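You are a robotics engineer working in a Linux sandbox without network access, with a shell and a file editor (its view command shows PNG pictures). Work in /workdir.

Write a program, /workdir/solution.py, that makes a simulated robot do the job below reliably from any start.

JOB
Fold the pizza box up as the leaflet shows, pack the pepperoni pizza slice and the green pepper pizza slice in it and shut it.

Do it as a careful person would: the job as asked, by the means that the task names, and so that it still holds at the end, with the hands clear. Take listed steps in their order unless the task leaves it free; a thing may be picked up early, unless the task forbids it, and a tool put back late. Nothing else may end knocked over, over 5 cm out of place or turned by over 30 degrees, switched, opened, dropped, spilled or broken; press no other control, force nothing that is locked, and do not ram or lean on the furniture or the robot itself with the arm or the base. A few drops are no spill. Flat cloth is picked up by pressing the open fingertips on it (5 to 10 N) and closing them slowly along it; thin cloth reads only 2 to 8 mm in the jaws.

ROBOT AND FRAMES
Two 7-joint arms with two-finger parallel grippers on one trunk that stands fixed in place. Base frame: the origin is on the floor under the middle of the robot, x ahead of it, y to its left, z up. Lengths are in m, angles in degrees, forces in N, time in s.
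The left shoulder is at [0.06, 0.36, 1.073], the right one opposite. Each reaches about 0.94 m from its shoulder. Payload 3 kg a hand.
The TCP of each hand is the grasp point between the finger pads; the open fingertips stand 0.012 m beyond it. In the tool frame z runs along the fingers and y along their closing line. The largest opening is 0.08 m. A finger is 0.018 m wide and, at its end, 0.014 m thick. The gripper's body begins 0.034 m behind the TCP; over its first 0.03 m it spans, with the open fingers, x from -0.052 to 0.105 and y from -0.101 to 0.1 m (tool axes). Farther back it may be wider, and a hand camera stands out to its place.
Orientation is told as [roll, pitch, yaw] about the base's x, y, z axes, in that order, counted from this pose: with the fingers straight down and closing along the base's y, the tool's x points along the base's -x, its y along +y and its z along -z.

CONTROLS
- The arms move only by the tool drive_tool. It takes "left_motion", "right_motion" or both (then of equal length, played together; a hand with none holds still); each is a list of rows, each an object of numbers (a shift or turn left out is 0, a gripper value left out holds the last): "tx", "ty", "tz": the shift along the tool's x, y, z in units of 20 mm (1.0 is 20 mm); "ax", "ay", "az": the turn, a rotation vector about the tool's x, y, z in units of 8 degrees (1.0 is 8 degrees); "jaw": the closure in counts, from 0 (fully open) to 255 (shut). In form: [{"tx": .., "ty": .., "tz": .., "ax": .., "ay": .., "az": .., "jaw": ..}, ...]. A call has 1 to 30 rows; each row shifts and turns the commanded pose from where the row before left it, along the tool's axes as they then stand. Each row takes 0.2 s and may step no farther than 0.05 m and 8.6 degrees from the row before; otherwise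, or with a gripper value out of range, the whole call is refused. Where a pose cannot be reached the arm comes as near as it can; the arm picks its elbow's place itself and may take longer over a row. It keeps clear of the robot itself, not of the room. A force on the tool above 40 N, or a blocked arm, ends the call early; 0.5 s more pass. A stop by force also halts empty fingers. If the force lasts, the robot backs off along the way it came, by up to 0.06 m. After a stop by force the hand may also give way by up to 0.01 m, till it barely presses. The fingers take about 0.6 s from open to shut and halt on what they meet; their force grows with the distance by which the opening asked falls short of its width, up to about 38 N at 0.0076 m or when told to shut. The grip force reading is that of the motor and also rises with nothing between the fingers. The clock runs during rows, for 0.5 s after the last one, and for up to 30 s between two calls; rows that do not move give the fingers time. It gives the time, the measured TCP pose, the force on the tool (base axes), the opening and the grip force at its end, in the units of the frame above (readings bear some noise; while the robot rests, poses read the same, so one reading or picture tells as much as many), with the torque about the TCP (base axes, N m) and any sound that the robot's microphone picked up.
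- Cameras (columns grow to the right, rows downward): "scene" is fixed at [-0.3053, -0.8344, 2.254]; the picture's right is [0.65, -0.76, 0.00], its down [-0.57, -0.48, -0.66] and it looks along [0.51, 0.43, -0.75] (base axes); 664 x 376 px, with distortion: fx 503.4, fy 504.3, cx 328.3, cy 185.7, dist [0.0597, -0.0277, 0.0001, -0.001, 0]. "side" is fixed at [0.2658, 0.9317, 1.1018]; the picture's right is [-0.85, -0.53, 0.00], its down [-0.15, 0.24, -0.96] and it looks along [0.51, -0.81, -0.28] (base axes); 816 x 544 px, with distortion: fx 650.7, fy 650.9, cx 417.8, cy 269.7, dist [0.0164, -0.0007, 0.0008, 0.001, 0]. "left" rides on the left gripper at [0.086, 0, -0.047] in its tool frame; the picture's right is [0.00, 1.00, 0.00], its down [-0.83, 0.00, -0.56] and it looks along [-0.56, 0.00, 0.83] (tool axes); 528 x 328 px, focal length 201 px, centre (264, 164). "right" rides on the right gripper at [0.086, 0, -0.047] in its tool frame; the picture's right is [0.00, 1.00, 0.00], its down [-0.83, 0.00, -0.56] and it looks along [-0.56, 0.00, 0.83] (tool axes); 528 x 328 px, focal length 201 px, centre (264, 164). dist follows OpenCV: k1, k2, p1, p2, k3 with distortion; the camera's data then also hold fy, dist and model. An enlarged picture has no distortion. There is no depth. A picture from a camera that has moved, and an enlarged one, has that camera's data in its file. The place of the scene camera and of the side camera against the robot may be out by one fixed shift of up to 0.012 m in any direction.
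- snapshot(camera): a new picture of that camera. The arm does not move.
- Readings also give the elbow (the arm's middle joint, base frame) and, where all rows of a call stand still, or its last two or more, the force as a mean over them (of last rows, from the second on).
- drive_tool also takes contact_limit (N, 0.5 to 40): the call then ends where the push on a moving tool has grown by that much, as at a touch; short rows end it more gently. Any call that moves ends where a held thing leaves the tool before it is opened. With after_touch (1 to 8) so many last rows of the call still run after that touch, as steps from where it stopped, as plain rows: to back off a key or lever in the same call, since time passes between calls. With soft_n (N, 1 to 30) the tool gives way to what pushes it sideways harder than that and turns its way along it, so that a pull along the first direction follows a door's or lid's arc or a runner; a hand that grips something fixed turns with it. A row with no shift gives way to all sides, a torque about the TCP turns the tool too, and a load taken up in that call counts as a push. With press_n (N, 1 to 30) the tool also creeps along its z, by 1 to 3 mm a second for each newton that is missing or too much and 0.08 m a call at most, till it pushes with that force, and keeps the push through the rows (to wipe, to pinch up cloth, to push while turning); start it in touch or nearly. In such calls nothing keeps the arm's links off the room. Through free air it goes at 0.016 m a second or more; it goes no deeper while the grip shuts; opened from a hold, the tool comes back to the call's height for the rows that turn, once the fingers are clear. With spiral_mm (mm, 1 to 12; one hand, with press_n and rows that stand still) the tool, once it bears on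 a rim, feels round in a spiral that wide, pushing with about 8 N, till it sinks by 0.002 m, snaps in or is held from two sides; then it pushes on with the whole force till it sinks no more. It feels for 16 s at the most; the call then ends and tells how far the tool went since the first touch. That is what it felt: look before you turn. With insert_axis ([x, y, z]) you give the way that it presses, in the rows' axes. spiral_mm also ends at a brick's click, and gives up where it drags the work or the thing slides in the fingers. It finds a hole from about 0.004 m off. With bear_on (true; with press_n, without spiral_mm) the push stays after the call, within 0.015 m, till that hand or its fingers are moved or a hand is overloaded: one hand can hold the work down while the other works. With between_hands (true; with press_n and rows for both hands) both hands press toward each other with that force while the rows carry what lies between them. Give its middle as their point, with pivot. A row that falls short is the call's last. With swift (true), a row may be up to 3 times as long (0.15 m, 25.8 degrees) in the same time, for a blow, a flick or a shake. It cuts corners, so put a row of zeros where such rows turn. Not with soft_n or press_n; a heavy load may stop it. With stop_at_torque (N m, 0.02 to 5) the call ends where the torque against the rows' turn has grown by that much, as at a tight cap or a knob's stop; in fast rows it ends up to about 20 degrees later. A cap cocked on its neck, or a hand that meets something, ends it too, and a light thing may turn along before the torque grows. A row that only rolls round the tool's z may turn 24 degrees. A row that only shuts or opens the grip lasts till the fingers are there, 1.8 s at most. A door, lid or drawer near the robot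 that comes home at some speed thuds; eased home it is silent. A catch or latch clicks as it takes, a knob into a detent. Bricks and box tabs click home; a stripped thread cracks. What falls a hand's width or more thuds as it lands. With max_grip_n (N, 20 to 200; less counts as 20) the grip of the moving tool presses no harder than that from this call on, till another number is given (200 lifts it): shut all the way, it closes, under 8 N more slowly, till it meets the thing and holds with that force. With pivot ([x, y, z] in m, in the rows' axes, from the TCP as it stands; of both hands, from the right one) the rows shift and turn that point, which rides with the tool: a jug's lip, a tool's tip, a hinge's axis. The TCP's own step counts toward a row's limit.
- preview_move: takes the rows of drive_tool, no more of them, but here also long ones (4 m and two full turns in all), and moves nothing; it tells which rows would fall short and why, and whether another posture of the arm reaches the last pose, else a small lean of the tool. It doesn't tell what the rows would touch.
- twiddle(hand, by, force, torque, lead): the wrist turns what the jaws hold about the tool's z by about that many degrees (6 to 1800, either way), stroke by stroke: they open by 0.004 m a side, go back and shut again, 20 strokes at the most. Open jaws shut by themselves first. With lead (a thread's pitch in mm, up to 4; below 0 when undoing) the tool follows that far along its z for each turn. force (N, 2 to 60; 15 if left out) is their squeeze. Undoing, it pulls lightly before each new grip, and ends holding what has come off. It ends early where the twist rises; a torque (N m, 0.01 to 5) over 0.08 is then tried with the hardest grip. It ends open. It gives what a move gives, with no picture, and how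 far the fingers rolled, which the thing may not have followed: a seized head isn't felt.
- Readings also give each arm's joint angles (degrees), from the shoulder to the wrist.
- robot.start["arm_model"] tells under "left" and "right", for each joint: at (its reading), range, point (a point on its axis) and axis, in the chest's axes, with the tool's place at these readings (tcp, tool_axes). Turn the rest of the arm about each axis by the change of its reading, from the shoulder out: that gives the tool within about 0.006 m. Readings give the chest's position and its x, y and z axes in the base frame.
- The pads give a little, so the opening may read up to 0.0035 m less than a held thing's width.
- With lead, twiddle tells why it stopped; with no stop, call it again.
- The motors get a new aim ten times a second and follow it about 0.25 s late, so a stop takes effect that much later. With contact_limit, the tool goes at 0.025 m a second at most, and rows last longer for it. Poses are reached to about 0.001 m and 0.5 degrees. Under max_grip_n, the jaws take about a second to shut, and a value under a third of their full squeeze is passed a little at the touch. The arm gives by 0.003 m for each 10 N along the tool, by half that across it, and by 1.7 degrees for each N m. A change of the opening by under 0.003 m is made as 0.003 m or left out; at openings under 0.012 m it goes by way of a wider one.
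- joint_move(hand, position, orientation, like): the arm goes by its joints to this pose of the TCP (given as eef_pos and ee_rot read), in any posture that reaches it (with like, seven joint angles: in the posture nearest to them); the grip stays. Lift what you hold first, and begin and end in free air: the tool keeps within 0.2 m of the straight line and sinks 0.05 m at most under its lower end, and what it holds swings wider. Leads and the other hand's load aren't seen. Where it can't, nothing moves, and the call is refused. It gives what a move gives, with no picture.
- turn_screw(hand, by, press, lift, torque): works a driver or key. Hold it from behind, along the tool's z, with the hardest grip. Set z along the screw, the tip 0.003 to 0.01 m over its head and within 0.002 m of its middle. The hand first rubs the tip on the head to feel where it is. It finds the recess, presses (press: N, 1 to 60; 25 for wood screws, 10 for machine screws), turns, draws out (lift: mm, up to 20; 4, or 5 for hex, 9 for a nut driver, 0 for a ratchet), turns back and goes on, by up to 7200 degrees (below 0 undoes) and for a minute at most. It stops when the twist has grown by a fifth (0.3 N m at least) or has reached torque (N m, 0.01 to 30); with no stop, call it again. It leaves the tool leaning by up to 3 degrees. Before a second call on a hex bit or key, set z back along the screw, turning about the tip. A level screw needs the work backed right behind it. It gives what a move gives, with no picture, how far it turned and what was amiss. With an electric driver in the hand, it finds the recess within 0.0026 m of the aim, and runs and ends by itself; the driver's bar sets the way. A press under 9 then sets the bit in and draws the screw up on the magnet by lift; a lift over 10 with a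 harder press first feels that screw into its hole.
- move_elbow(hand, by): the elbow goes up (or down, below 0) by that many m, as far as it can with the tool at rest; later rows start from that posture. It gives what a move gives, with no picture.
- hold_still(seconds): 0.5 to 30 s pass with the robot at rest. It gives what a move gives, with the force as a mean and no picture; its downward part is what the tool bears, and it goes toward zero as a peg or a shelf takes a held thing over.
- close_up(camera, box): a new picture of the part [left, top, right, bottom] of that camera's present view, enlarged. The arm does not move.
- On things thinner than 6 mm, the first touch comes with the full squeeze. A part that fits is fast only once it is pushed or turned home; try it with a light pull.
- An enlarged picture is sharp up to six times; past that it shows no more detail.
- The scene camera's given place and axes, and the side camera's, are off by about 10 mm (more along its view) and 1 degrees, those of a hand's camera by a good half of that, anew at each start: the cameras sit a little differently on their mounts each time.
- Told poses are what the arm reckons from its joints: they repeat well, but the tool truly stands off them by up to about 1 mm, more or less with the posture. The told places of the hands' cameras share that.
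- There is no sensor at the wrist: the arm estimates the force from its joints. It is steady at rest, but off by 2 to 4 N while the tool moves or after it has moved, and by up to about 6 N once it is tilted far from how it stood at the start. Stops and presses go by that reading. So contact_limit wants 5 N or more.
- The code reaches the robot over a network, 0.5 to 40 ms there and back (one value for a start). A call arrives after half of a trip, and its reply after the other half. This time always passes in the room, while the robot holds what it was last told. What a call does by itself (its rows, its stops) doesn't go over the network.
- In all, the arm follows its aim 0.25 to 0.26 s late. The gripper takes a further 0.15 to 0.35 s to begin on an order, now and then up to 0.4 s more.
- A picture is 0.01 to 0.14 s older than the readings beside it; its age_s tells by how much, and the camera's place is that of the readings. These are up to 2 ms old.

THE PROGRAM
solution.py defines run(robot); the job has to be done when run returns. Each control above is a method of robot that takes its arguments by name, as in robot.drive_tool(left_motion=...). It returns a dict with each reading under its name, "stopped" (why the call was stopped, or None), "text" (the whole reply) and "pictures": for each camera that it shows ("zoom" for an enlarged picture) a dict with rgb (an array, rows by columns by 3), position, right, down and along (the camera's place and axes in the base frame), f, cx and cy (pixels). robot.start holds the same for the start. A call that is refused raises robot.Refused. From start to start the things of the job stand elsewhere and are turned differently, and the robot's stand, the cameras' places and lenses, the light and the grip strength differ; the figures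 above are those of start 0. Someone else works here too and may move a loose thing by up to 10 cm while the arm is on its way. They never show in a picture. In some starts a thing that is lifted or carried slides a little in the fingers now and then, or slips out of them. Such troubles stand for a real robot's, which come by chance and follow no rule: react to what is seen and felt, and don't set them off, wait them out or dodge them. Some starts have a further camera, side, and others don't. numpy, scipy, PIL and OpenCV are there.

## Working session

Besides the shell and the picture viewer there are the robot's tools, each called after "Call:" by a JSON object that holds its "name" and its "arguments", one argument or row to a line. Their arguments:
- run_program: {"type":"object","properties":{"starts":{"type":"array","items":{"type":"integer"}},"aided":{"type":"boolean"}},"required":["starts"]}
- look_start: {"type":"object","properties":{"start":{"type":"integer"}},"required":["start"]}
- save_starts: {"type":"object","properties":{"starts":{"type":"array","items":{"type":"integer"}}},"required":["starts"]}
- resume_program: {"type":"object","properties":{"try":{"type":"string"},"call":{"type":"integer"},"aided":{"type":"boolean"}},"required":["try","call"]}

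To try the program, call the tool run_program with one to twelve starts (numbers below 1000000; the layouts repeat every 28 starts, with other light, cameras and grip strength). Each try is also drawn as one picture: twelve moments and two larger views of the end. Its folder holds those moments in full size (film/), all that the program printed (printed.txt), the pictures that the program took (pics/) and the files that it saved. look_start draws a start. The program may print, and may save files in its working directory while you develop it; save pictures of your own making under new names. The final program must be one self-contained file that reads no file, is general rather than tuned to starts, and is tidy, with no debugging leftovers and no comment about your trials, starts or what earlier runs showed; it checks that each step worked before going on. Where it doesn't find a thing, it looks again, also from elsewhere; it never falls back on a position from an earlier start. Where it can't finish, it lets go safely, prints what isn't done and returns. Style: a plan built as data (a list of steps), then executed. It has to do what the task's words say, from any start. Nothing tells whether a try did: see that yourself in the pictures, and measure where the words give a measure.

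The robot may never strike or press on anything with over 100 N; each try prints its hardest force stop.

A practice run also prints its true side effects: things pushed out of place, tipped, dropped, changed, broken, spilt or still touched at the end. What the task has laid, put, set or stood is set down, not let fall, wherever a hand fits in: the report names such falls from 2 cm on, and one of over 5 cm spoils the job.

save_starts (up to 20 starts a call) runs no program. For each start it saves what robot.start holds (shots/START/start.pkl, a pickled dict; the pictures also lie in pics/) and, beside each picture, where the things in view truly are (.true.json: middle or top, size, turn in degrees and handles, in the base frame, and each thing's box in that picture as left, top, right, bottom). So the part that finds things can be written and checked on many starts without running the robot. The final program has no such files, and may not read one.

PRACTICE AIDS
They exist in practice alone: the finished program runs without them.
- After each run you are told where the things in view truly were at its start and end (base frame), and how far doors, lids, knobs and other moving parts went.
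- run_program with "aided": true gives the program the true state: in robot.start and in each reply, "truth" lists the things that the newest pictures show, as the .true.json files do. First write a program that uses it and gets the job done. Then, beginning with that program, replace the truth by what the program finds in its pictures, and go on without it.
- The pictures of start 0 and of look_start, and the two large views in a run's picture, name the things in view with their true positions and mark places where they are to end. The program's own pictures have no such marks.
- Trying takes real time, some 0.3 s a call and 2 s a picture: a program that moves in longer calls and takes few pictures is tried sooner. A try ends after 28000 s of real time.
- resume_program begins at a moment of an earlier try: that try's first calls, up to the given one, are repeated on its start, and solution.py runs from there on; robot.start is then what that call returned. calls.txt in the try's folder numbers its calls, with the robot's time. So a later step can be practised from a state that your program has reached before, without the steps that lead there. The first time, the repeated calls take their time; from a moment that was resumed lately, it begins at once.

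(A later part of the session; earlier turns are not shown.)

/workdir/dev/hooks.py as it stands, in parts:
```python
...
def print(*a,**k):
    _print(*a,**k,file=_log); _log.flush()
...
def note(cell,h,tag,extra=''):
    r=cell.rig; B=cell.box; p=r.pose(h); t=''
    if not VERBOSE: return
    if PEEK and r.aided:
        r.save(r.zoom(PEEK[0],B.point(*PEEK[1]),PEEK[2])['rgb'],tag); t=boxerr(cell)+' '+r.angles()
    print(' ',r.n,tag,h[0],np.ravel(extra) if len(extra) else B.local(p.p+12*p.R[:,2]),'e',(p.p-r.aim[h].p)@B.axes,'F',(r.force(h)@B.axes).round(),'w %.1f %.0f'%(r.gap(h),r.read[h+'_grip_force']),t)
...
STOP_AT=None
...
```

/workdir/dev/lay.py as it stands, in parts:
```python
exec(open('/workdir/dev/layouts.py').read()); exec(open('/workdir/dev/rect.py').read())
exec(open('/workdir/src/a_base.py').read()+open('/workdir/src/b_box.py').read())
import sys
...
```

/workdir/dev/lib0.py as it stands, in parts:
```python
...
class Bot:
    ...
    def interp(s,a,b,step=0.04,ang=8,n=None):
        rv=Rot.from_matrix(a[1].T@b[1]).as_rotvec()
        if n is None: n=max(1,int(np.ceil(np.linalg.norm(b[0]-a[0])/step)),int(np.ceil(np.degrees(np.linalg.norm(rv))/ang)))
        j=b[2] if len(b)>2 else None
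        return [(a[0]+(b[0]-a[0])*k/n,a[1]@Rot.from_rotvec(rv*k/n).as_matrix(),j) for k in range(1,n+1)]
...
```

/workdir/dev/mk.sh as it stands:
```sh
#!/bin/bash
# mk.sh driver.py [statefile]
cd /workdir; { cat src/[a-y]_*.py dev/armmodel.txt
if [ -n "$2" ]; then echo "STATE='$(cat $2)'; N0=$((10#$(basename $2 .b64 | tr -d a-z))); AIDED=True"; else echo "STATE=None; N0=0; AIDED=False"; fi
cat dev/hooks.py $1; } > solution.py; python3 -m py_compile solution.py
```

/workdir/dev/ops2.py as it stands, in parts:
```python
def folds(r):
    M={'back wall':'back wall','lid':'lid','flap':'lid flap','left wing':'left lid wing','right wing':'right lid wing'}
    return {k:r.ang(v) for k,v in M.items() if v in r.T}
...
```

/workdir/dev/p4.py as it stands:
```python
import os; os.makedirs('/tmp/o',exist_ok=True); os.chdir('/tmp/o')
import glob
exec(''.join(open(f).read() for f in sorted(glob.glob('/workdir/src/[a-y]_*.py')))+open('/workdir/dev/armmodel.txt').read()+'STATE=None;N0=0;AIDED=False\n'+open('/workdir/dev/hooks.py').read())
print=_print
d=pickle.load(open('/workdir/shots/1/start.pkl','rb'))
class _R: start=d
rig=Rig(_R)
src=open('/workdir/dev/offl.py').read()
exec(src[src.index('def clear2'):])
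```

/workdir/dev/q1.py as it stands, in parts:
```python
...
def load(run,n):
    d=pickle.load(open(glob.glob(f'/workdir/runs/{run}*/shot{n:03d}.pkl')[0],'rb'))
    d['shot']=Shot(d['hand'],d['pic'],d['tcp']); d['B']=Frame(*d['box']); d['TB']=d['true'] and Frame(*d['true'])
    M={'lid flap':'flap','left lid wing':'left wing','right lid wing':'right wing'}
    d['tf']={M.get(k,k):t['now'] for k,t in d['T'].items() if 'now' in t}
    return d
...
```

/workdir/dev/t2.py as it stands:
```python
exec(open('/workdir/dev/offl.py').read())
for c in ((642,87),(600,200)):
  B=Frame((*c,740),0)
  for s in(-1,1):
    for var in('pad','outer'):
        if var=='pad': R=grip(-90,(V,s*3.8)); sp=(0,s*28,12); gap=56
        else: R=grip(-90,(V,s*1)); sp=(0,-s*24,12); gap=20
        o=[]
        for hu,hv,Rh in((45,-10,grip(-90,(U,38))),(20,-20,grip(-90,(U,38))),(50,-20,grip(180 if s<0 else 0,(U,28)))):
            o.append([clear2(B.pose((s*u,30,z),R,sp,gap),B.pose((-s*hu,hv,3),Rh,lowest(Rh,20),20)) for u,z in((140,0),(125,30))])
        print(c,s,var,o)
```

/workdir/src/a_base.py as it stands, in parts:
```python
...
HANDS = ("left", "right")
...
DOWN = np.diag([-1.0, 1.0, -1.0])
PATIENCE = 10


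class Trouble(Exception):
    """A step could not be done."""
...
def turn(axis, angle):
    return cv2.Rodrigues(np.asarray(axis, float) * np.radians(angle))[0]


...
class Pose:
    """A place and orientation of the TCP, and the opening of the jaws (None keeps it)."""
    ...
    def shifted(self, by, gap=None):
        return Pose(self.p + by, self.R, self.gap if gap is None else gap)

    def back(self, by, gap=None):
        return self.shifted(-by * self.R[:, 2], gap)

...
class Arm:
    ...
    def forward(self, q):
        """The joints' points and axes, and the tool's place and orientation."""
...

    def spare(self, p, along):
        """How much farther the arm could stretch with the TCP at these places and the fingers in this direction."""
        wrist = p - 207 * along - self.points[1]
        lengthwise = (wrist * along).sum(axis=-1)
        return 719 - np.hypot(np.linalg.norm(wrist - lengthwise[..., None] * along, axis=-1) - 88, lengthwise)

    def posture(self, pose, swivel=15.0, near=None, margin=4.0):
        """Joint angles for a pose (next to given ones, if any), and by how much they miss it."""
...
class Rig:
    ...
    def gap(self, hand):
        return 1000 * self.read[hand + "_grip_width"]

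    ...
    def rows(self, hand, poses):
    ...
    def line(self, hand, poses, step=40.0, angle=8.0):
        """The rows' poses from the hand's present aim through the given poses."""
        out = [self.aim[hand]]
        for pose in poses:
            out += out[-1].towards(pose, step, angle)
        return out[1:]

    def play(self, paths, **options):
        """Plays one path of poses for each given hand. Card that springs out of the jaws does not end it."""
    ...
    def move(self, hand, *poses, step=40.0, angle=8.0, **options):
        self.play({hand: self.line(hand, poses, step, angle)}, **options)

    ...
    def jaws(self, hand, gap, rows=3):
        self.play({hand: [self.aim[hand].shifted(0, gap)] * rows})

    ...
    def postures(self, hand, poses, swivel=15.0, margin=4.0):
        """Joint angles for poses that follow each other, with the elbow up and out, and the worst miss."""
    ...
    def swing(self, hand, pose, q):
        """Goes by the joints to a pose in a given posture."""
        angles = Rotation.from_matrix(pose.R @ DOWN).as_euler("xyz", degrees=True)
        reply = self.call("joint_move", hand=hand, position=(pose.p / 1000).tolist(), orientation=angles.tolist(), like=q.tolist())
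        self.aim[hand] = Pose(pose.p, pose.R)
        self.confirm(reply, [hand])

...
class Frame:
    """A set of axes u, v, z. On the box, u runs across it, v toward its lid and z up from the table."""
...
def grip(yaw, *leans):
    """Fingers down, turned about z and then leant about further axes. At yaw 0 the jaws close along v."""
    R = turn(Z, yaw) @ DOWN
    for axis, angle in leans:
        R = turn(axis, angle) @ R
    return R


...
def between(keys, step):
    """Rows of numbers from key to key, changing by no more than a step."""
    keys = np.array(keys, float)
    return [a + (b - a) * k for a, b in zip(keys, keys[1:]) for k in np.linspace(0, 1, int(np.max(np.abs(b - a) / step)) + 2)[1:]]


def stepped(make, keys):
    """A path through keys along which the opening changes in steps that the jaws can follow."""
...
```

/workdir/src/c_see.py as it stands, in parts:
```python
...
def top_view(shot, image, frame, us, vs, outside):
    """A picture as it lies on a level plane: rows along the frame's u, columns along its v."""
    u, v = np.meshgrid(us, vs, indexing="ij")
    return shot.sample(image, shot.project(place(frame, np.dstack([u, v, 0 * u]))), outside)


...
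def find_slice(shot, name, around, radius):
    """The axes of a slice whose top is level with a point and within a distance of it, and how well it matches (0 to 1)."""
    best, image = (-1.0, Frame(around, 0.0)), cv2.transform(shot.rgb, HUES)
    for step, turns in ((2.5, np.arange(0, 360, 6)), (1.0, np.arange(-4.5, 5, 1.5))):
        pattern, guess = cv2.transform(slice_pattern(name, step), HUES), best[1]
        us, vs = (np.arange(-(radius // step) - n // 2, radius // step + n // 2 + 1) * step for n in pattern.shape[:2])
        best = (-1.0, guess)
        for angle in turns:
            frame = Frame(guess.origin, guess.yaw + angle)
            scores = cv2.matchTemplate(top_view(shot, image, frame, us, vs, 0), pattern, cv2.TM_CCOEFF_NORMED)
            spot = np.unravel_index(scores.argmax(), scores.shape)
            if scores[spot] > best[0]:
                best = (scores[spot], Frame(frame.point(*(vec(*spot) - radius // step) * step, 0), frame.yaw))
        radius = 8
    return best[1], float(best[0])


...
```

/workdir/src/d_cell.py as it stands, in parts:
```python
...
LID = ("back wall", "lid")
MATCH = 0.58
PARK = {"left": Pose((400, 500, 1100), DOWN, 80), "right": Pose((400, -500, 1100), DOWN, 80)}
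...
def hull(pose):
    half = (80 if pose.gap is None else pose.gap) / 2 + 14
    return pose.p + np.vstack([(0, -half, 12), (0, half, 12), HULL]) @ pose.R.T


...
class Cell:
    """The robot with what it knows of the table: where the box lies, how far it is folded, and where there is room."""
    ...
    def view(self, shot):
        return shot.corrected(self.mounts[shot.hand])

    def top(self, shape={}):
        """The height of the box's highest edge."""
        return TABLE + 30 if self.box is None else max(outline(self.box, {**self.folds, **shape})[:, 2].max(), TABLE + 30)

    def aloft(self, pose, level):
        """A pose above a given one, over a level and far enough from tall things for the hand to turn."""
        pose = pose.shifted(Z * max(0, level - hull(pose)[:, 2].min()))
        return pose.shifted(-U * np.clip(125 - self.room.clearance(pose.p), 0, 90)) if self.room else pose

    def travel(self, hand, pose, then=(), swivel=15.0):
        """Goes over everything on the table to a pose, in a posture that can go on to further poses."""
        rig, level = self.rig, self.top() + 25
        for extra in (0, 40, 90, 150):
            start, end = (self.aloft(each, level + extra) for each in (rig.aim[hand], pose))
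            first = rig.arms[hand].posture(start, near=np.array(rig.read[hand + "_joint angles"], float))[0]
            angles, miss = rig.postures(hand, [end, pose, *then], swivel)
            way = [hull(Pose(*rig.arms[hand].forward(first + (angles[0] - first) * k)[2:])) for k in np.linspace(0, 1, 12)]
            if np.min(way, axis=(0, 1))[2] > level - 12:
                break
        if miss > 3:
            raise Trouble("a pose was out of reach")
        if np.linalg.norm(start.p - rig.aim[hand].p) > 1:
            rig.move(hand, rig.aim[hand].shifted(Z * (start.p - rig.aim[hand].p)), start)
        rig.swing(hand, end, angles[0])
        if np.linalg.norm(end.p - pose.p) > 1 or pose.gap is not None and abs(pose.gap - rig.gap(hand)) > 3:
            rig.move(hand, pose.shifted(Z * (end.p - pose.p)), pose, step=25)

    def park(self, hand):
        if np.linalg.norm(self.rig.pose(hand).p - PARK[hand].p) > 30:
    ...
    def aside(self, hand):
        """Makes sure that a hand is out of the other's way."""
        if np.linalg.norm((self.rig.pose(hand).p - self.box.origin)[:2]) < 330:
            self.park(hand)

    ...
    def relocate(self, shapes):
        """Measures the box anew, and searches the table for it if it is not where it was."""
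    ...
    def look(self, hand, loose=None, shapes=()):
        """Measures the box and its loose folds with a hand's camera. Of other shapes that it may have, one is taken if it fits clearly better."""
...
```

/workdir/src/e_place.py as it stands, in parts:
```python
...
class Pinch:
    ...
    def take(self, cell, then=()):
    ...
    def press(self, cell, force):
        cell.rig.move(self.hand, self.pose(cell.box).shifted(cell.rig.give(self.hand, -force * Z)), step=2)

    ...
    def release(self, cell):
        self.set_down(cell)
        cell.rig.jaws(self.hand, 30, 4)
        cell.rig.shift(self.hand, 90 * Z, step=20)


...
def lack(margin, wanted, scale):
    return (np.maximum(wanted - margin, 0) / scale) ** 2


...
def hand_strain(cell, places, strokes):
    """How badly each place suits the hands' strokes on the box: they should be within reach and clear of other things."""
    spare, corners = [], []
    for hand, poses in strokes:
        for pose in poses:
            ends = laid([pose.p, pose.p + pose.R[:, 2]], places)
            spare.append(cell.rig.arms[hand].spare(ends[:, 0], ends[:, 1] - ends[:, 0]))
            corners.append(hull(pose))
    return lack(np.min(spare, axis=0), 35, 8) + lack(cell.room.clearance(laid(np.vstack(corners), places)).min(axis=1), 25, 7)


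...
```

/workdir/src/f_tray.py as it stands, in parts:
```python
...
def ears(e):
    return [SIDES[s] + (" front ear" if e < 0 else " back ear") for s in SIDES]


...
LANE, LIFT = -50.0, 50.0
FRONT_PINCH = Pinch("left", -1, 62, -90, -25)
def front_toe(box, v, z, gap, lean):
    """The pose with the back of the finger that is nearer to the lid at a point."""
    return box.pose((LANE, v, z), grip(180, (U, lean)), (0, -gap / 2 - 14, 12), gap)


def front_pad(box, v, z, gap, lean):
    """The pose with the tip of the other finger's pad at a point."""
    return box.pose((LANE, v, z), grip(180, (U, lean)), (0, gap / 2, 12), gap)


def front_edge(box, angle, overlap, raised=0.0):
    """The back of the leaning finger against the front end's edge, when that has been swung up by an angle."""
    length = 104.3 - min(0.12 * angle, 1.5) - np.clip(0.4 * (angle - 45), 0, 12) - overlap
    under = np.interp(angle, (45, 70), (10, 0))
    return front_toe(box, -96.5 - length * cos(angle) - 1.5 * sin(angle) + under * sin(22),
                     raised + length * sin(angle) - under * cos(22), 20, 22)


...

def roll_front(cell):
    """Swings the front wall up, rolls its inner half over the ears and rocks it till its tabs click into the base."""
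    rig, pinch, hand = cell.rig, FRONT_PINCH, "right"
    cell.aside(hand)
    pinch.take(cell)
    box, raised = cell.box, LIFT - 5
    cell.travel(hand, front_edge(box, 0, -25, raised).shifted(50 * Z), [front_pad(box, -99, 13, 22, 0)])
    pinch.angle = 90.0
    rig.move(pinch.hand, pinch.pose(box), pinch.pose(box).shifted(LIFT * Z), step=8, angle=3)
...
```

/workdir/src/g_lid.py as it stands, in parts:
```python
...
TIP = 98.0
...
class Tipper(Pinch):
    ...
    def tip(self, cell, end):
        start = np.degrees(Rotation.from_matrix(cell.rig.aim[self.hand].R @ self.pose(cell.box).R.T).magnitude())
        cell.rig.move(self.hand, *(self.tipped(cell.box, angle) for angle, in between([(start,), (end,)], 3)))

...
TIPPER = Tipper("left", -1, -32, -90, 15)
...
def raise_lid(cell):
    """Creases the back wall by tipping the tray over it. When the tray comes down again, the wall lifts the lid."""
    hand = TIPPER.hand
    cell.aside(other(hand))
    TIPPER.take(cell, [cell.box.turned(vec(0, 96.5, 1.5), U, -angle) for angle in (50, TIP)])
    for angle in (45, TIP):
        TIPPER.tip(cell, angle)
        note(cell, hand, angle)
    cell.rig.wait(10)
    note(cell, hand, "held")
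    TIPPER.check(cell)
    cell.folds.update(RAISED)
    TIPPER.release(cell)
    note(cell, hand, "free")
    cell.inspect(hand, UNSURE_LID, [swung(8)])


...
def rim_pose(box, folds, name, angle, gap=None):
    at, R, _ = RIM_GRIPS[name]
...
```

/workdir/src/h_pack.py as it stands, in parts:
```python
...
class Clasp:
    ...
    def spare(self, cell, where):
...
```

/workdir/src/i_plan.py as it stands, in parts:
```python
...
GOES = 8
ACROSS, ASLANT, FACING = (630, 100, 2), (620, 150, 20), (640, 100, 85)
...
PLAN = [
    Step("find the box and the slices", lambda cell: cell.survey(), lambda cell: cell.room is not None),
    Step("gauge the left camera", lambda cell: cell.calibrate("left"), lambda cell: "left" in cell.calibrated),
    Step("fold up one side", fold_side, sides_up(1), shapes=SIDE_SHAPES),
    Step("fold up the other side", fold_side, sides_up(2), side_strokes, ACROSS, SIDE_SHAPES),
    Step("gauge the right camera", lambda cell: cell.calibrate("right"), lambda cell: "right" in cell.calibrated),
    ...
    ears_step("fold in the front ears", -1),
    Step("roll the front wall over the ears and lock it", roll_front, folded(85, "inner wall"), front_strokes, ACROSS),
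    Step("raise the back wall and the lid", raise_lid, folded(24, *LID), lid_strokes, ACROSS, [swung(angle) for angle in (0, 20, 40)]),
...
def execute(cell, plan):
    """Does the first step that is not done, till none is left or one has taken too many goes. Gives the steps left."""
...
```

```bash
cd /workdir && python3 - <<'E'
p='src/c_see.py'; s=open(p).read()
old='''            scores = cv2.matchTemplate(top_view(shot, image, frame, us, vs, 0), pattern, cv2.TM_CCOEFF_NORMED)
'''
new='''            view = top_view(shot, image, frame, us, vs, 0)
            scores = sum(cv2.matchTemplate(view[part], pattern[part], cv2.TM_CCOEFF_NORMED) for part in (np.s_[:], cheese)) / 2
'''
assert old in s
s=s.replace(old,new)
old='''        best = (-1.0, guess)
        for angle in turns:'''
new='''        best, margin = (-1.0, guess), round(7 / step)
        cheese = np.s_[margin:-margin, margin:-4 * margin]
        for angle in turns:'''
assert old in s
s=s.replace(old,new)
open(p,'w').write(s)
E
time python3 /tmp/t2.py; python3 - <<'E'
import pickle
out=pickle.load(open('/tmp/out.pkl','rb'))
for o in sorted(out,key=lambda o:o[4]):
    if (o[1] and o[4]<0.55) or (not o[1] and o[4]>0.38): print(o)
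E
```

```text
green pepper near True 51 [0.31, 0.54, 0.64, 0.67, 0.71, 0.72] [0.19, 0.48, 0.6, 0.63, 0.7, 0.7]
green pepper near False 59 [0.18, 0.2, 0.22, 0.25, 0.29, 0.33] [0.05, 0.06, 0.08, 0.11, 0.26, 0.27]
green pepper far True 18 [0.42, 0.42, 0.51, 0.62, 0.71, 0.71] [0.34, 0.36, 0.46, 0.59, 0.69, 0.72]
green pepper far False 10 [0.33, 0.33, 0.34, 0.34, 0.49, 0.59] [0.12, 0.12, 0.16, 0.19, 0.5, 0.67]
pepperoni near True 49 [0.39, 0.69, 0.76, 0.8, 0.84, 0.85] [0.38, 0.74, 0.81, 0.83, 0.87, 0.89]
pepperoni near False 61 [0.21, 0.23, 0.27, 0.28, 0.34, 0.4] [0.21, 0.23, 0.28, 0.3, 0.38, 0.45]
pepperoni far True 30 [0.43, 0.46, 0.54, 0.76, 0.87, 0.88] [0.47, 0.49, 0.58, 0.8, 0.9, 0.9]
pepperoni far False 12 [0.33, 0.33, 0.35, 0.36, 0.56, 0.65] [0.37, 0.37, 0.39, 0.4, 0.6, 0.74]
('green pepper', np.True_, np.False_, 362, 0.31, 0.19, 6, 'green pepper', '071_start16/shot323.pkl')
('pepperoni', np.True_, np.False_, 373, 0.39, 0.38, 7, 'pepperoni', '071_start0/shot346.pkl')
('pepperoni', False, np.False_, 335, 0.4, 0.45, 53, 'green pepper', '080_start16/shot529.pkl')
('pepperoni', np.False_, np.True_, 634, 0.41, 0.47, 463, 'pepperoni', '080_start16/shot303.pkl')
('green pepper', np.True_, np.True_, 422, 0.42, 0.4, 5, 'green pepper', '071_start21/shot361.pkl')
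('green pepper', np.True_, np.True_, 594, 0.42, 0.34, 10, 'green pepper', '071_start21/shot278.pkl')
('pepperoni', np.True_, np.True_, 607, 0.43, 0.51, 5, 'pepperoni', '071_start16/shot460.pkl')
('pepperoni', np.True_, np.True_, 626, 0.45, 0.47, 10, 'pepperoni', '071_start16/shot209.pkl')
('green pepper', np.True_, np.False_, 163, 0.46, 0.44, 4, 'green pepper', '073_start24/shot057.pkl')
('pepperoni', np.False_, np.True_, 621, 0.46, 0.47, 32, 'pepperoni', '082_start1/shot259.pkl')
('green pepper', np.True_, np.True_, 526, 0.46, 0.36, 13, 'green pepper', '080_start16/shot303.pkl')
('pepperoni', np.True_, np.True_, 561, 0.48, 0.5, 18, 'pepperoni', '070_start1/shot221.pkl')
('green pepper', np.True_, np.True_, 605, 0.48, 0.41, 9, 'green pepper', '080_start4/shot211.pkl')
('pepperoni', np.False_, np.True_, 620, 0.48, 0.49, 33, 'pepperoni', '080_start1/shot307.pkl')
('pepperoni', np.True_, np.True_, 591, 0.48, 0.49, 6, 'pepperoni', '071_start3/shot172.pkl')
('pepperoni', np.True_, np.True_, 553, 0.5, 0.53, 15, 'pepperoni', '071_start0/shot207.pkl')
('green pepper', np.True_, np.False_, 283, 0.51, 0.52, 16, 'green pepper', '073_start24/shot039.pkl')
('green pepper', np.True_, np.True_, 696, 0.51, 0.54, 16, 'green pepper', '080_start3/shot207.pkl')
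('green pepper', np.True_, np.True_, 652, 0.51, 0.44, 18, 'green pepper', '071_start21/shot013.pkl')
('pepperoni', np.True_, np.False_, 97, 0.52, 0.57, 4, 'pepperoni', '070_start1/shot389.pkl')
('pepperoni', np.True_, np.True_, 507, 0.52, 0.58, 5, 'pepperoni', '072_start21/shot017.pkl')
('pepperoni', np.True_, np.True_, 552, 0.52, 0.56, 15, 'pepperoni', '071_start0/shot171.pkl')
('green pepper', np.True_, np.True_, 733, 0.52, 0.51, 12, 'green pepper', '070_start1/shot429.pkl')
('pepperoni', np.True_, np.True_, 577, 0.54, 0.63, 6, 'pepperoni', '071_start21/shot235.pkl')
('pepperoni', np.True_, np.True_, 540, 0.54, 0.57, 13, 'pepperoni', '080_start1/shot013.pkl')
('green pepper', np.False_, np.True_, 710, 0.59, 0.67, 21, 'green pepper', '080_start3/shot007.pkl')
('pepperoni', np.False_, np.True_, 517, 0.65, 0.74, 25, 'pepperoni', '071_start0/shot178.pkl')
real	3m19.693s
user	3m8.382s
sys	0m15.308s
```

```bash
cd /workdir && sed -i 's/^MATCH = 0.58/MATCH = 0.45/' src/d_cell.py && grep -n "" runs/080_start4/log.txt | sed -n '/STATE 380/,+22p' | cut -c1-250; sed -n '400,412p' runs/080_start4/calls.txt | cut -c1-400
```

```text
74:STATE 380 bend the lid's right wing
75:SLIDE [622.2 149.7  20.6] -> [600.  160.   20.6] [600. 160.  85.] [570. 130.  85.] left -1 -90
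76:LOOK 386 l [621. 150.  20.] moved 1.6 err [ 0.5 -0.8  0.1] [86  0] bwall=33 flap=66 lid=-2 | bwall=32
77:LOOK 397 l [569. 131.  85.] moved 2.0 err [ 1.3 -0.4  0.2] [122   0] bwall=33 flap=66 lid=-2 | bwall=32
78:LOOK 403 r [568. 130.  85.] moved 1.0 err [0.5 0.  0.2] [71  0] bwall=34 flap=66 lid=-2 | bwall=32
79:REFUSED 407 joint_move it found no way there; nothing moved
80:Could not bend the lid's right wing: it found no way there; nothing moved.
81:STATE 415 bend the lid's right wing
82:MERIT [138 138 138 138]
83:LOOK 417 l [570. 129.  85.] moved 3.0 err [-0.7 -1.4  0.2] [138   0] bwall=34 flap=66 lid=-2 | bwall=32 flap=65
84:STATE 417 bend the lid's right wing
85:LOOK 421 r [569. 131.  85.] moved 1.9 err [ 0.6 -0.2  0.1] [76  0] bwall=34 flap=66 lid=-2 | bwall=32
86:REFUSED 425 joint_move it found no way there; nothing moved
87:Could not bend the lid's right wing: it found no way there; nothing moved.
88:STATE 433 bend the lid's right wing
89:MERIT [141 141 141 141]
90:LOOK 435 l [570. 131.  86.] moved 2.5 err [-0.1 -1.5  0.1] [141   0] bwall=35 flap=66 lid=-2 | bwall=32 flap=65
91:STATE 435 bend the lid's right wing
92:LOOK 439 r [569. 132.  86.] moved 1.3 err [ 0.7 -0.5  0.1] [79  0] bwall=35 flap=66 lid=-2 | bwall=32
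93:REFUSED 443 joint_move it found no way there; nothing moved
94:Could not bend the lid's right wing: it found no way there; nothing moved.
95:STATE 451 bend the lid's right wing
96:MERIT [137 137 137 137]
400 809.4 s drive_tool
401 813.1 s joint_move
402 814.9 s drive_tool
403 814.9 s snapshot
404 817.1 s drive_tool
405 819.4 s drive_tool
406 820.5 s drive_tool
407 821.5 s drive_tool
408 822.4 s drive_tool
409 823.1 s drive_tool
410 824.6 s drive_tool
411 826.1 s drive_tool
412 828.4 s drive_tool
```

```bash
cd /workdir && cat > dev/e43.py <<'E'
def run(robot):
    cell=Cell(robot); rig=cell.rig
    rig.aim={h:rig.pose(h) for h in HANDS}
    cell.box=Frame((568.5,130.3,740),85.2); cell.folds.update({'back wall':34,'lid':-2})
    print({h:rig.read[h+'_joint angles'] for h in HANDS}, {h:rig.pose(h).p for h in HANDS})
    at=lambda a,g=None: rim_pose(cell.box,cell.folds,'right wing',a,g)
    pose=at(0,70).back(60); level=cell.top()+25
    hand='left'
    for extra in (0,40,90,150):
        start, end = (cell.aloft(each, level + extra) for each in (rig.aim[hand], pose))
        first = rig.arms[hand].posture(start, near=np.array(rig.read[hand + "_joint angles"], float))[0]
        angles, miss = rig.postures(hand, [end, pose, at(50), at(100)], 15)
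        W=[rig.arms[hand].forward(first + (angles[0] - first) * k) for k in np.linspace(0, 1, 12)]
        way = [hull(Pose(*w[2:])) for w in W]
        print(extra,level,start.p,end.p,first,angles[0],miss,np.min(way,axis=(0,1))[2])
        print(np.array([w[2] for w in W]).T)
        print(np.array([w[0][3] for w in W]).T)
        if np.min(way, axis=(0, 1))[2] > level - 12: break
    print(np.array(angles))
    try: rig.swing(hand,end,angles[0]); print('ok')
    except robot.Refused as e: print(e)
    r=robot.preview_move(left_motion=rig.rows(hand,rig.line(hand,[end])))
    print(r['text'][:1500])
    for sw in (30,45,0):
        angles, miss = rig.postures(hand, [end, pose, at(50), at(100)], sw)
        print(sw,angles[0],miss)
        try: rig.swing(hand,end,angles[0]); print('ok',rig.read['left_joint angles']); break
        except robot.Refused as e: print(e)
E
dev/mk.sh dev/e43.py runs/080_start4/state380.b64
```

```text
(no output)
```

Call:
{"name": "resume_program", "arguments": {
  "try": "080_start4",
  "call": 406,
  "aided": true
}}

```text
start 4: the program ran to its end; ended at 822 s after 5 calls; force stops 2, the hardest at 40 N; side effects: pizza box left side is still touched; picture: runs/083_start4/film.png
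truly, at the start (base frame, m): pizza box middle [0.681, 0.253, 0.741], turned 29.0 degrees; pepperoni pizza slice middle [0.693, -0.055, 0.761], turned -88.0 degrees; pizza box inside top [0.68, 0.255, 0.743], turned 29.0 degrees; green pepper pizza slice middle [0.853, -0.057, 0.761], turned -93.0 degrees; pizza box left back ear middle [0.521, 0.302, 0.741], turned to 0.0 degrees (shut 90.0, open 0.0); pizza box back wall middle [0.622, 0.359, 0.741], turned to -0.0 degrees (shut 90.0, open 0.0); pizza box left side middle [0.58, 0.197, 0.741], turned to 0.0 degrees (shut 90.0, open 0.0); pizza box left lid wing middle [0.471, 0.41, 0.741], turned to 0.0 degrees (shut 90.0, open 0.0); pizza box lid middle [0.565, 0.459, 0.741], turned to 0.0 degrees (shut 90.0, open 0.0); pizza box right back ear middle [0.723, 0.415, 0.741], turned to 0.0 degrees (shut 90.0, open 0.0); pizza box right lid wing middle [0.656, 0.514, 0.741], turned to 0.0 degrees (shut 90.0, open 0.0); pizza box right side middle [0.782, 0.31, 0.741], turned to 0.0 degrees (shut 90.0, open 0.0); pizza box left front ear middle [0.64, 0.09, 0.741], turned to -0.0 degrees (shut 90.0, open 0.0); serving board middle [0.773, -0.056, 0.746], turned -91.0 degrees; pizza box lid flap middle [0.511, 0.556, 0.741], turned to 0.0 degrees (shut 90.0, open 0.0); pizza box front wall middle [0.74, 0.148, 0.741], turned to -0.0 degrees (shut 90.0, open 0.0)
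truly, at the end (base frame, m): pizza box middle [0.568, 0.131, 0.742], turned 85.0 degrees; pepperoni pizza slice middle [0.693, -0.055, 0.761], turned -88.0 degrees; pizza box inside top [0.566, 0.131, 0.743], turned 85.0 degrees; green pepper pizza slice middle [0.853, -0.057, 0.761], turned -93.0 degrees; pizza box left side middle [0.56, 0.04, 0.766], turned to 89.8 degrees (shut 90.0, open 0.0); pizza box left front ear middle [0.656, 0.061, 0.766], turned to 89.6 degrees (shut 90.0, open 0.0); pizza box inner wall middle [0.657, 0.123, 0.767], turned to 98.3 degrees (shut 90.0, open 0.0); pizza box wall top middle [0.661, 0.123, 0.79], turned to 80.7 degrees (shut 90.0, open 0.0); pizza box front wall middle [0.664, 0.123, 0.766], turned to 89.5 degrees (shut 90.0, open 0.0); pizza box left back ear middle [0.467, 0.075, 0.766], turned to 84.8 degrees (shut 90.0, open 0.0); pizza box right front ear middle [0.666, 0.186, 0.766], turned to 89.7 degrees (shut 90.0, open 0.0); pizza box back wall middle [0.451, 0.141, 0.754], turned to 31.9 degrees (shut 90.0, open 0.0); pizza box right side middle [0.576, 0.223, 0.766], turned to 88.7 degrees (shut 90.0, open 0.0); serving board middle [0.773, -0.056, 0.746], turned -91.0 degrees; pizza box right back ear middle [0.478, 0.205, 0.766], turned to 83.0 degrees (shut 90.0, open 0.0); pizza box left lid wing middle [0.341, 0.045, 0.816], turned to 0.1 degrees (shut 90.0, open 0.0)
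truly, parts that move: pizza box left back ear turns from 90 (shut) to 0 (open) degrees: 0 at the start, -14 to 142.3 on the way, 84.8 at the end; pizza box back wall turns from 90 (shut) to 0 (open) degrees: -0 at the start, -0.5 to 83.9 on the way, 31.9 at the end; pizza box left side turns from 90 (shut) to 0 (open) degrees: 0 at the start, 0 to 141.3 on the way, 89.8 at the end; pizza box left lid wing turns from 90 (shut) to 0 (open) degrees: 0 at the start, 0 to 0.1 on the way, 0.1 at the end; pizza box lid turns from 90 (shut) to 0 (open) degrees: 0 at the start, -1.3 to 9.3 on the way, -1 at the end; pizza box right back ear turns from 90 (shut) to 0 (open) degrees: 0 at the start, -12.5 to 140.4 on the way, 83 at the end; pizza box right lid wing turns from 90 (shut) to 0 (open) degrees: 0 at the start, 0 to 0.3 on the way, 0.3 at the end; pizza box right side turns from 90 (shut) to 0 (open) degrees: 0 at the start, 0 to 140.6 on the way, 88.7 at the end
```

```bash
cd /workdir && cat $(ls -d runs/* | tail -1)/log.txt
```

```text
{'left': [-1.2, -35.5, -18.7, 146.4, -11.5, 68.0, -12.2], 'right': [18.0, 55.7, 20.2, 78.6, -4.9, 63.9, -140.1]} {'left': array([ 399.6,  499.9, 1100.1]), 'right': array([604.2,  35.4, 778.8])}
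0 929.3870724473429 [ 399.6  499.9 1100.1] [ 309.9  322.3 1026. ] [ -0.2 -35.8 -19.5 146.5 -12.1  68.2 -11.7] [-86.5 -41.9  46.5 170.   70.2 123.6 -36.6] 0.1023764627270483 929.3851783810414
[[ 399.6  370.9  345.2  323.3  305.6  292.7  284.8  282.   283.9  289.9  299.   309.9]
 [ 499.9  483.9  464.8  443.5  420.9  398.1  376.3  356.7  340.5  328.8  322.5  322.3]
 [1100.1 1086.9 1074.3 1062.7 1052.5 1043.8 1036.9 1031.7 1028.3 1026.3 1025.7 1026. ]]
[[ -61.6  -63.9  -62.3  -56.6  -46.9  -33.3  -16.1    4.4   27.7   53.5   81.   109.7]
 [ 387.   361.8  336.2  310.9  286.5  263.5  242.7  224.6  209.7  198.4  191.1  188. ]
 [1375.  1375.2 1375.  1374.1 1372.8 1370.8 1368.2 1365.  1361.2 1356.8 1351.8 1346.3]]
[[-86.5 -41.9  46.5 170.   70.2 123.6 -36.6]
 [-31.5  14.2  -3.3 163.9  67.4  81.  -58. ]
 [ 56.6 -16.  -52.8 170.   46.5  34.9 -23.2]
 [ 68.8 -13.2 -46.  163.6 -21.6  42.3  33.7]]
REFUSED 381 joint_move it found no way there; nothing moved
it found no way there; nothing moved
every row is in reach
30 [-86.4 -41.7  46.4 170.   70.1 123.5 -36.6] 0.13456047310868796
REFUSED 382 joint_move it found no way there; nothing moved
it found no way there; nothing moved
45 [-86.2 -41.6  46.2 170.   70.1 123.4 -36.5] 0.16666673369187704
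REFUSED 383 joint_move it found no way there; nothing moved
it found no way there; nothing moved
0 [-86.7 -42.   46.7 170.   70.2 123.8 -36.7] 0.07011456974987948
REFUSED 384 joint_move it found no way there; nothing moved
it found no way there; nothing moved
```

```bash
cd /workdir && grep -h SLIDE runs/080*/log.txt runs/071*/log.txt | cut -c1-150; cat > /tmp/t3.py <<'E'
exec(open('/workdir/dev/p4.py').read())
print(rig.arms['left'].range.T)
folds={'back wall':34,'lid':-2}
for xy in [(570,130),(600,130),(600,100),(640,100),(570,70),(570,180),(620,180)]:
  B=Frame((*xy,740),85)
  for name,hand in(('right wing','left'),('left wing','right')):
    P=[rim_pose(B,folds,name,a).back(o) for a,o in((0,60),(58,60),(58,0),(100,0))]
    P=[P[0].shifted(Z*max(0,929-hull(P[0])[:,2].min()))]+P
    A,m=rig.postures(hand,P)
    print(xy,name,'%.1f'%m,[round(719-rig.arms[hand].spare(p.p,p.R[:,2])) for p in P],[round(a[3]) for a in A],A[0],A[1])
E
python3 /tmp/t3.py
```

```text
SLIDE [693.   85.6  -2.4] -> [652.  103.7  -2.4] [611.  121.9  -2.5] [570.  140.   -2.5] left -1 -90
SLIDE [523.9 143.7  -2.7] -> [600.  160.   -2.7] [600.  160.   -2.5] [570.  140.   -2.5] right -1 -90
SLIDE [712.7 395.3   8.3] -> [691.8 300.2   6.2] [670.9 205.1   4.1] [650. 110.   2.] left -1 -90
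SLIDE [606.7 113.4   2.6] -> [690.  160.    2.6] [690. 160.   2.] [650. 100.   2.] left -1 -90
SLIDE [647.2 101.    2.1] -> [654.8 120.7  -4.3] [662.4 140.3 -10.6] [670. 160. -17.] left -1 -90
SLIDE [669.3 161.4 -16.7] -> [669.5 157.6  -4.4] [669.8 153.8   7.8] [670. 150.  20.] right -1 90
SLIDE [670.3 152.9  21.8] -> [690.  120.   21.8] [690.  120.   84.5] [650.   60.   84.5] right -1 -90
SLIDE [625.9 300.2  -6.3] -> [570.  280.   -6.3] [570.  280.   -5.5] [550.  290.   -5.5] left -1 -90
SLIDE [522.2 293.5  -5.7] -> [600.  280.   -5.7] [600.  280.   -5.5] [550.  290.   -5.5] left -1 -90
SLIDE [551.4 290.4  -5.2] -> [577.6 247.   -2.8] [603.8 203.5  -0.4] [630. 160.   2.] left -1 -90
SLIDE [631.4 161.1   2.8] -> [600.  200.    2.8] [600. 200.  83.] [550. 200.  83.] left -1 -90
SLIDE [551.5 199.8  83. ] -> [561.  183.2  83.7] [570.5 166.6  84.3] [580. 150.  85.] left 1 -90
SLIDE [660.3 204.8  -9.1] -> [690.  160.   -9.1] [690.  160.   -7.5] [660.  110.   -7.5] left -1 -90
SLIDE [660.4 110.7  -7.5] -> [663.6 123.8   1.7] [666.8 136.9  10.8] [670. 150.  20.] left -1 -90
SLIDE [670.5 150.6  20. ] -> [690. 120.  20.] [690. 120.  82.] [660.  50.  82.] left -1 -90
SLIDE [705.5 270.1  29.4] -> [653.7 266.7  19.4] [601.8 263.4   9.5] [550.  260.   -0.5] left -1 -90
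SLIDE [500.7 256.7  -0.6] -> [660.  240.   -0.6] [660.  240.   -0.5] [550.  260.   -0.5] left -1 -90
SLIDE [552.1 262.4  -0.1] -> [574.7 224.9   6.6] [597.4 187.5  13.3] [620. 150.  20.] left -1 -90
SLIDE [622.2 149.7  20.6] -> [600.  160.   20.6] [600. 160.  85.] [570. 130.  85.] left -1 -90
SLIDE [727.8 279.3 179.5] -> [690.  360.  179.5] [690. 360.   0.] [650. 200.   0.] left 1 -90
SLIDE [670.1 190.3  -0. ] -> [650.1 186.9  -1.7] [630.  183.4  -3.3] [610. 180.  -5.] left -1 -90
SLIDE [612.7 181.3  -3.9] -> [621.8 170.9   4. ] [630.9 160.4  12. ] [640. 150.  20.] right -1 90
SLIDE [636.4 151.9  20.7] -> [630.  160.   20.7] [630.  160.   75.5] [610.  150.   75.5] right -1 -90
SLIDE [567.4 304.9  -8. ] -> [561.6 300.   -7. ] [555.8 295.   -6. ] [550. 290.  -5.] left -1 -90
SLIDE [551.5 289.6  -4.6] -> [574.4 249.8   2.8] [597.2 209.9  10.1] [620.  170.   17.5] left -1 -90
SLIDE [619.9 169.3  17.6] -> [570.  200.   17.6] [570. 200.  80.] [550. 200.  80.] left -1 -90
SLIDE [643.8 249.7   3.3] -> [635.8 199.8   2.9] [627.9 149.9   2.4] [620. 100.   2.] left -1 -90
SLIDE [613.   97.6   2.1] -> [630.  120.    2.1] [630. 120.  80.] [630. 110.  80.] left -1 -90
SLIDE [695.8 199.7  -8.2] -> [680.5 169.8  -7.1] [665.3 139.9  -6.1] [650. 110.  -5.] left -1 -90
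SLIDE [651.3 109.   -4.9] -> [660.9 122.6   2.5] [670.4 136.3  10. ] [680.  150.   17.5] left -1 -90
SLIDE [682.1 148.5  17.1] -> [690.  120.   17.1] [690. 120.  82.] [660.  50.  82.] left -1 -90
[[-164.  -99. -164.    6. -164.  -33. -209.]
 [ 164.   99.  164.  174.  164.  179.  119.]]
(570, 130) right wing 0.1 [188, 236, 239, 226, 269] [170, 164, 169, 170, 163] [-79.8 -37.3  40.2 170.   68.8 118.  -34.8] [-47.8  14.6  12.1 163.7  65.4  77.6 -56.5]
(570, 130) left wing 0.0 [198, 241, 310, 334, 466] [169, 167, 150, 145, 126] [ 73.7 -32.2 -24.  169.1 160.   37.2 -58.7] [  7.8  16.3  34.7 167.1 155.5  76.1 -68.4]
(600, 130) right wing 0.0 [209, 256, 269, 256, 296] [169, 160, 163, 165, 159] [ -4.9 -28.8 -31.  169.1  58.6  82.9 -20.7] [-32.8  15.8   1.2 159.8  69.7  80.7 -55.3]
(600, 130) left wing 0.1 [210, 255, 331, 353, 483] [168, 162, 150, 143, 123] [ 35.7 -27.4  14.8 168.2 152.1  46.4 -36.1] [-27.4  32.8  57.2 161.5 144.9  62.9 -82.3]
(600, 100) right wing 0.1 [190, 241, 267, 257, 310] [170, 162, 163, 164, 157] [-64.1 -33.4  34.6 170.   76.6 108.6 -28.8] [-40.1  15.3  13.4 162.1  74.1  77.  -55.7]
(600, 100) left wing 0.0 [184, 234, 311, 332, 459] [170, 166, 150, 146, 128] [ 65.6 -33.2 -23.8 170.  147.6  37.7 -50.4] [ -9.1  18.2  40.4 166.3 144.4  72.8 -69.4]
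(640, 100) right wing 0.0 [224, 271, 307, 297, 345] [166, 156, 156, 155, 150] [ 10.  -25.4 -34.7 165.8  67.2  76.3 -21. ] [-18.1  17.3  -4.4 156.5  79.   82.  -53.6]
(640, 100) left wing 0.1 [208, 258, 343, 361, 485] [167, 160, 147, 143, 122] [ 30.6 -25.4   9.1 167.5 140.4  50.  -32.9] [-31.3  29.8  54.5 159.6 136.5  60.9 -75.7]
(570, 70) right wing 14.0 [149, 207, 238, 232, 301] [170, 167, 168, 168, 158] [-99.3 -81.   70.3 170.   89.8 163.7 -37.5] [ -0.3  13.8 -20.3 167.5  82.2  84.2 -60.7]
(570, 70) left wing 4.3 [144, 198, 269, 290, 417] [170, 170, 162, 152, 136] [-89.1  62.8 112.9 170.  160.   16.2 -98.8] [-46.2  35.9  60.9 170.  133.8  60.4 -87.2]
(570, 180) right wing 0.1 [228, 269, 249, 229, 249] [167, 158, 167, 170, 167] [-15.2 -26.7 -33.8 166.7  48.2  90.9 -22.7] [-34.5  16.5  -8.3 158.5  59.3  84.2 -56.3]
(570, 180) left wing 4.4 [245, 281, 347, 373, 508] [164, 160, 147, 142, 117] [ 13.5 -32.2  49.9 164.4 160.   47.8 -23.4] [  0.2  24.3  46.7 160.2 160.   70.7 -75.3]
(620, 180) right wing 0.0 [259, 298, 296, 279, 296] [161, 153, 159, 161, 159] [  0.6 -20.9 -41.5 160.7  54.2  86.8 -22.4] [-47.6  19.    9.3 153.1  61.7  80.6 -50.9]
(620, 180) left wing 0.0 [263, 304, 380, 403, 536] [158, 155, 140, 135, 111] [ 73.7 -17.3 -23.2 157.7 157.3  41.3 -52. ] [ 13.7  20.6  30.4 155.4 155.9  69.3 -66.4]
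```

```bash
cd /workdir && grep -H SOUND runs/0[5-8]*/log.txt | cut -c1-170 | tail -50
```

```text
runs/068_start1/log.txt:SOUND 351 heard: click, click
runs/070_start1/log.txt:SOUND 237 heard: click, click
runs/071_start0/log.txt:SOUND 269 heard: click, click
runs/071_start16/log.txt:SOUND 301 heard: click, click
runs/071_start21/log.txt:SOUND 296 heard: click, click
runs/071_start21/log.txt:SOUND 438 heard: thud
runs/071_start21/log.txt:SOUND 439 heard: thud
runs/071_start3/log.txt:SOUND 277 heard: click, click
runs/071_start3/log.txt:SOUND 436 heard: thud
runs/071_start3/log.txt:SOUND 437 heard: thud
runs/080_start11/log.txt:SOUND 299 heard: click, click
runs/080_start16/log.txt:SOUND 320 heard: click, click
runs/080_start3/log.txt:SOUND 266 heard: click, click
runs/080_start4/log.txt:SOUND 312 heard: click, click
runs/082_start1/log.txt:SOUND 282 heard: click, click
```

```bash
cd /workdir && cp -r src /tmp/src_bak4 && python3 - <<'E'
def sub(p,old,new):
    s=open(p).read(); assert old in s,(p,old); open(p,'w').write(s.replace(old,new))
sub('src/a_base.py','''    def spare(self, p, along):
        """How much farther the arm could stretch with the TCP at these places and the fingers in this direction."""
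        wrist = p - 207 * along - self.points[1]
        lengthwise = (wrist * along).sum(axis=-1)
        return 719 - np.hypot(np.linalg.norm(wrist - lengthwise[..., None] * along, axis=-1) - 88, lengthwise)
''','''    def span(self, p, along):
        """How far the wrist is from the shoulder with the TCP at these places and the fingers in this direction."""
        wrist = p - 207 * along - self.points[1]
        lengthwise = (wrist * along).sum(axis=-1)
        return np.hypot(np.linalg.norm(wrist - lengthwise[..., None] * along, axis=-1) - 88, lengthwise)

    def spare(self, p, along):
        """How much farther the arm could stretch."""
        return STRETCHED - self.span(p, along)
''')
sub('src/a_base.py','PATIENCE = 10\n','CRAMPED, STRETCHED = 240.0, 719.0\nPATIENCE = 10\n')
sub('src/d_cell.py','''    def aloft(self, pose, level):
        """A pose above a given one, over a level and far enough from tall things for the hand to turn."""
        pose = pose.shifted(Z * max(0, level - hull(pose)[:, 2].min()))
''','''    def aloft(self, hand, pose, level):
        """A pose above a given one, over a level and far enough from the shoulder and from tall things for the hand to turn."""
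        pose = pose.shifted(Z * max(0, level - hull(pose)[:, 2].min()))
        pose = pose.shifted(U * max(0, CRAMPED + 50 - self.rig.arms[hand].span(pose.p, pose.R[:, 2])))
''')
sub('src/d_cell.py','self.aloft(each, level + extra)','self.aloft(hand, each, level + extra)')
sub('src/d_cell.py','''        rig.swing(hand, end, angles[0])
''','''        try:
            rig.swing(hand, end, angles[0])
        except rig.robot.Refused:
            rig.move(hand, end)
''')
sub('src/e_place.py','''    spare, corners = [], []
''','''    spans, corners = [], []
''')
sub('src/e_place.py','spare.append(cell.rig.arms[hand].spare(','spans.append(cell.rig.arms[hand].span(')
sub('src/e_place.py','''    return lack(np.min(spare, axis=0), 35, 8) + lack(''','''    reach = lack(STRETCHED - np.max(spans, axis=0), 35, 8) + lack(np.min(spans, axis=0), CRAMPED, 12)
    return reach + lack(''')
s=open('src/f_tray.py').read()
i=s.index('def roll_front(cell):')
s=s[:i]+'''def front_shape(*angles):
    return dict(zip(("front wall", "wall top", "inner wall"), angles))


FRONT_SHAPES = [front_shape(0, 0, 0), front_shape(25, 0, 0), front_shape(50, 0, 0), front_shape(52, 40, 70), front_shape(90, 80, 100)]


def lift_front(cell, pinch, hand):
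    """Lifts the tray, sets a finger under the edge of its flat front end and lowers the tray again, which bends that end up."""
    rig, box, raised = cell.rig, cell.box, LIFT - 5
    rig.move(pinch.hand, pinch.pose(box), pinch.pose(box).shifted(LIFT * Z), step=8, angle=3)
    rig.move(hand, front_edge(box, 0, -25, raised), front_edge(box, 0, -5, raised), step=15)
    note(cell, hand, "near")
    rig.move(hand, front_edge(box, 0, 2.5, raised), step=2)
    note(cell, hand, "edge")
    drops = np.linspace(2.5, LIFT, 20)
    angles = np.degrees(np.arcsin(drops * raised / LIFT / 100))
    rig.play({pinch.hand: [pinch.pose(box).shifted((LIFT - drop) * Z) for drop in drops],
              hand: [front_edge(box, angle, min(2.5 + angle / 4, 5), raised * (1 - drop / LIFT)) for drop, angle in zip(drops, angles)]})
    return angles[-1]


def curl_front(cell, pinch, hand):
    """Swings the front end up and bends its inner half over toward the tray, till the jaws are astride the wall."""
    rig, box, start = cell.rig, cell.box, cell.angle("front wall")
    if cell.angle("inner wall") > 30:
        cell.travel(hand, front_pad(box, -150, 120, 70, 38), [front_pad(box, -99, 13, 22, 0)])
        pinch.press(cell, 12)
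        return rig.move(hand, front_pad(box, -150, 45, 70, 38), front_pad(box, -135, 40, 70, 38), step=15)
    cell.travel(hand, front_edge(box, start, -25, LIFT + 45), [front_pad(box, -99, 13, 22, 0)])
    if start < 16:
        start = lift_front(cell, pinch, hand)
    else:
        start -= 8
        rig.move(hand, front_edge(box, start + 8, -25), front_edge(box, start, -25), front_edge(box, start, 5), step=12)
    pinch.press(cell, 12)
    note(cell, hand, "down")
    rig.move(hand, *(front_edge(box, angle, np.interp(angle, (26, 70), (5, 0))) for angle, in between([(start,), (90,)], 4)))
    note(cell, hand, "up")
    rig.play({hand: stepped(lambda *key: front_toe(box, *key), [(-97, 93, 20, 22), (-78, 88, 40, 30), (-61, 76, 58, 38)])})
    note(cell, hand, "over")


def roll_front(cell):
    """Rolls the front wall's inner half over the ears and rocks the wall till its tabs click into the base."""
    rig, pinch, hand = cell.rig, FRONT_PINCH, "right"
    cell.aside(hand)
    pinch.take(cell)
    box, pinch.angle = cell.box, 90.0
    curl_front(cell, pinch, hand)
    keys = [(-118, 32, 58, 38), (-98, 38, 42, 38), (-98, 38, 42, 18), (-98, 37, 42, 0), (-98.5, 28, 38, 0), (-99, 20, 30, 0), (-99, 13, 22, 0)]
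    rig.move(hand, *stepped(lambda *key: front_pad(box, *key), keys), step=10, angle=4)
    note(cell, hand, "rolled")
    before = rig.clicks
    rig.jaws(hand, 0, 6)
    for keys in 4 * ([None, (-91, 23, 12), (-93, 24, 24)], [(-93, 24, 24), (-93, 22, 10), (-93, 21, 0)], [(-93, 21, 0), (-93, 17, -4)]):
        if rig.clicks - before < 2:
            keys = [key or (-98 + rig.gap(hand) / 2, 22, 0) for key in keys]
            rig.move(hand, *(box.pose((LANE, v, z), grip(180, (U, lean)), (0, 0, 3.5)) for v, z, lean in between(keys, (1, 0.7, 2))))
    rig.jaws(hand, 40, 4)
    rig.move(hand, front_pad(box, -125, 120, 40, 10), step=20)
    pinch.release(cell)
    if rig.clicks - before < 2:
        raise Trouble("the tabs did not click home")
    cell.folds.update(FRONT_SHAPES[-1], **dict.fromkeys([*ears(-1), "left side", "right side"], 90.0))
    cell.look(hand, {"front wall": 15.0})
'''
open('src/f_tray.py','w').write(s)
sub('src/i_plan.py','front_strokes, ACROSS),','front_strokes, ACROSS, FRONT_SHAPES),')
sub('src/g_lid.py','''    for angle in (45, TIP):
        TIPPER.tip(cell, angle)
        note(cell, hand, angle)
''','''    TIPPER.tip(cell, TIP)
''')
E
cat > dev/e44.py <<'E'
VERBOSE=1; PEEK=('scene',(-30,-90,40),110); STOP_AT='raise'; GOES=3
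def run(robot):
    cell=Cell(robot); cell.rig.aim={h:cell.rig.pose(h) for h in HANDS}
    try:
        cell.relocate(FRONT_SHAPES); execute(cell,PLAN)
    except Enough: pass
    except Exception:
        import traceback; print(traceback.format_exc())
E
ls runs/080_start1/state*; dev/mk.sh dev/e44.py runs/080_start1/state302.b64
```

```text
runs/080_start1/state008.b64
runs/080_start1/state019.b64
runs/080_start1/state089.b64
runs/080_start1/state174.b64
runs/080_start1/state185.b64
runs/080_start1/state227.b64
runs/080_start1/state255.b64
runs/080_start1/state302.b64
runs/080_start1/state304.b64
runs/080_start1/state314.b64
runs/080_start1/state316.b64
runs/080_start1/state326.b64
runs/080_start1/state328.b64
runs/080_start1/state338.b64
```

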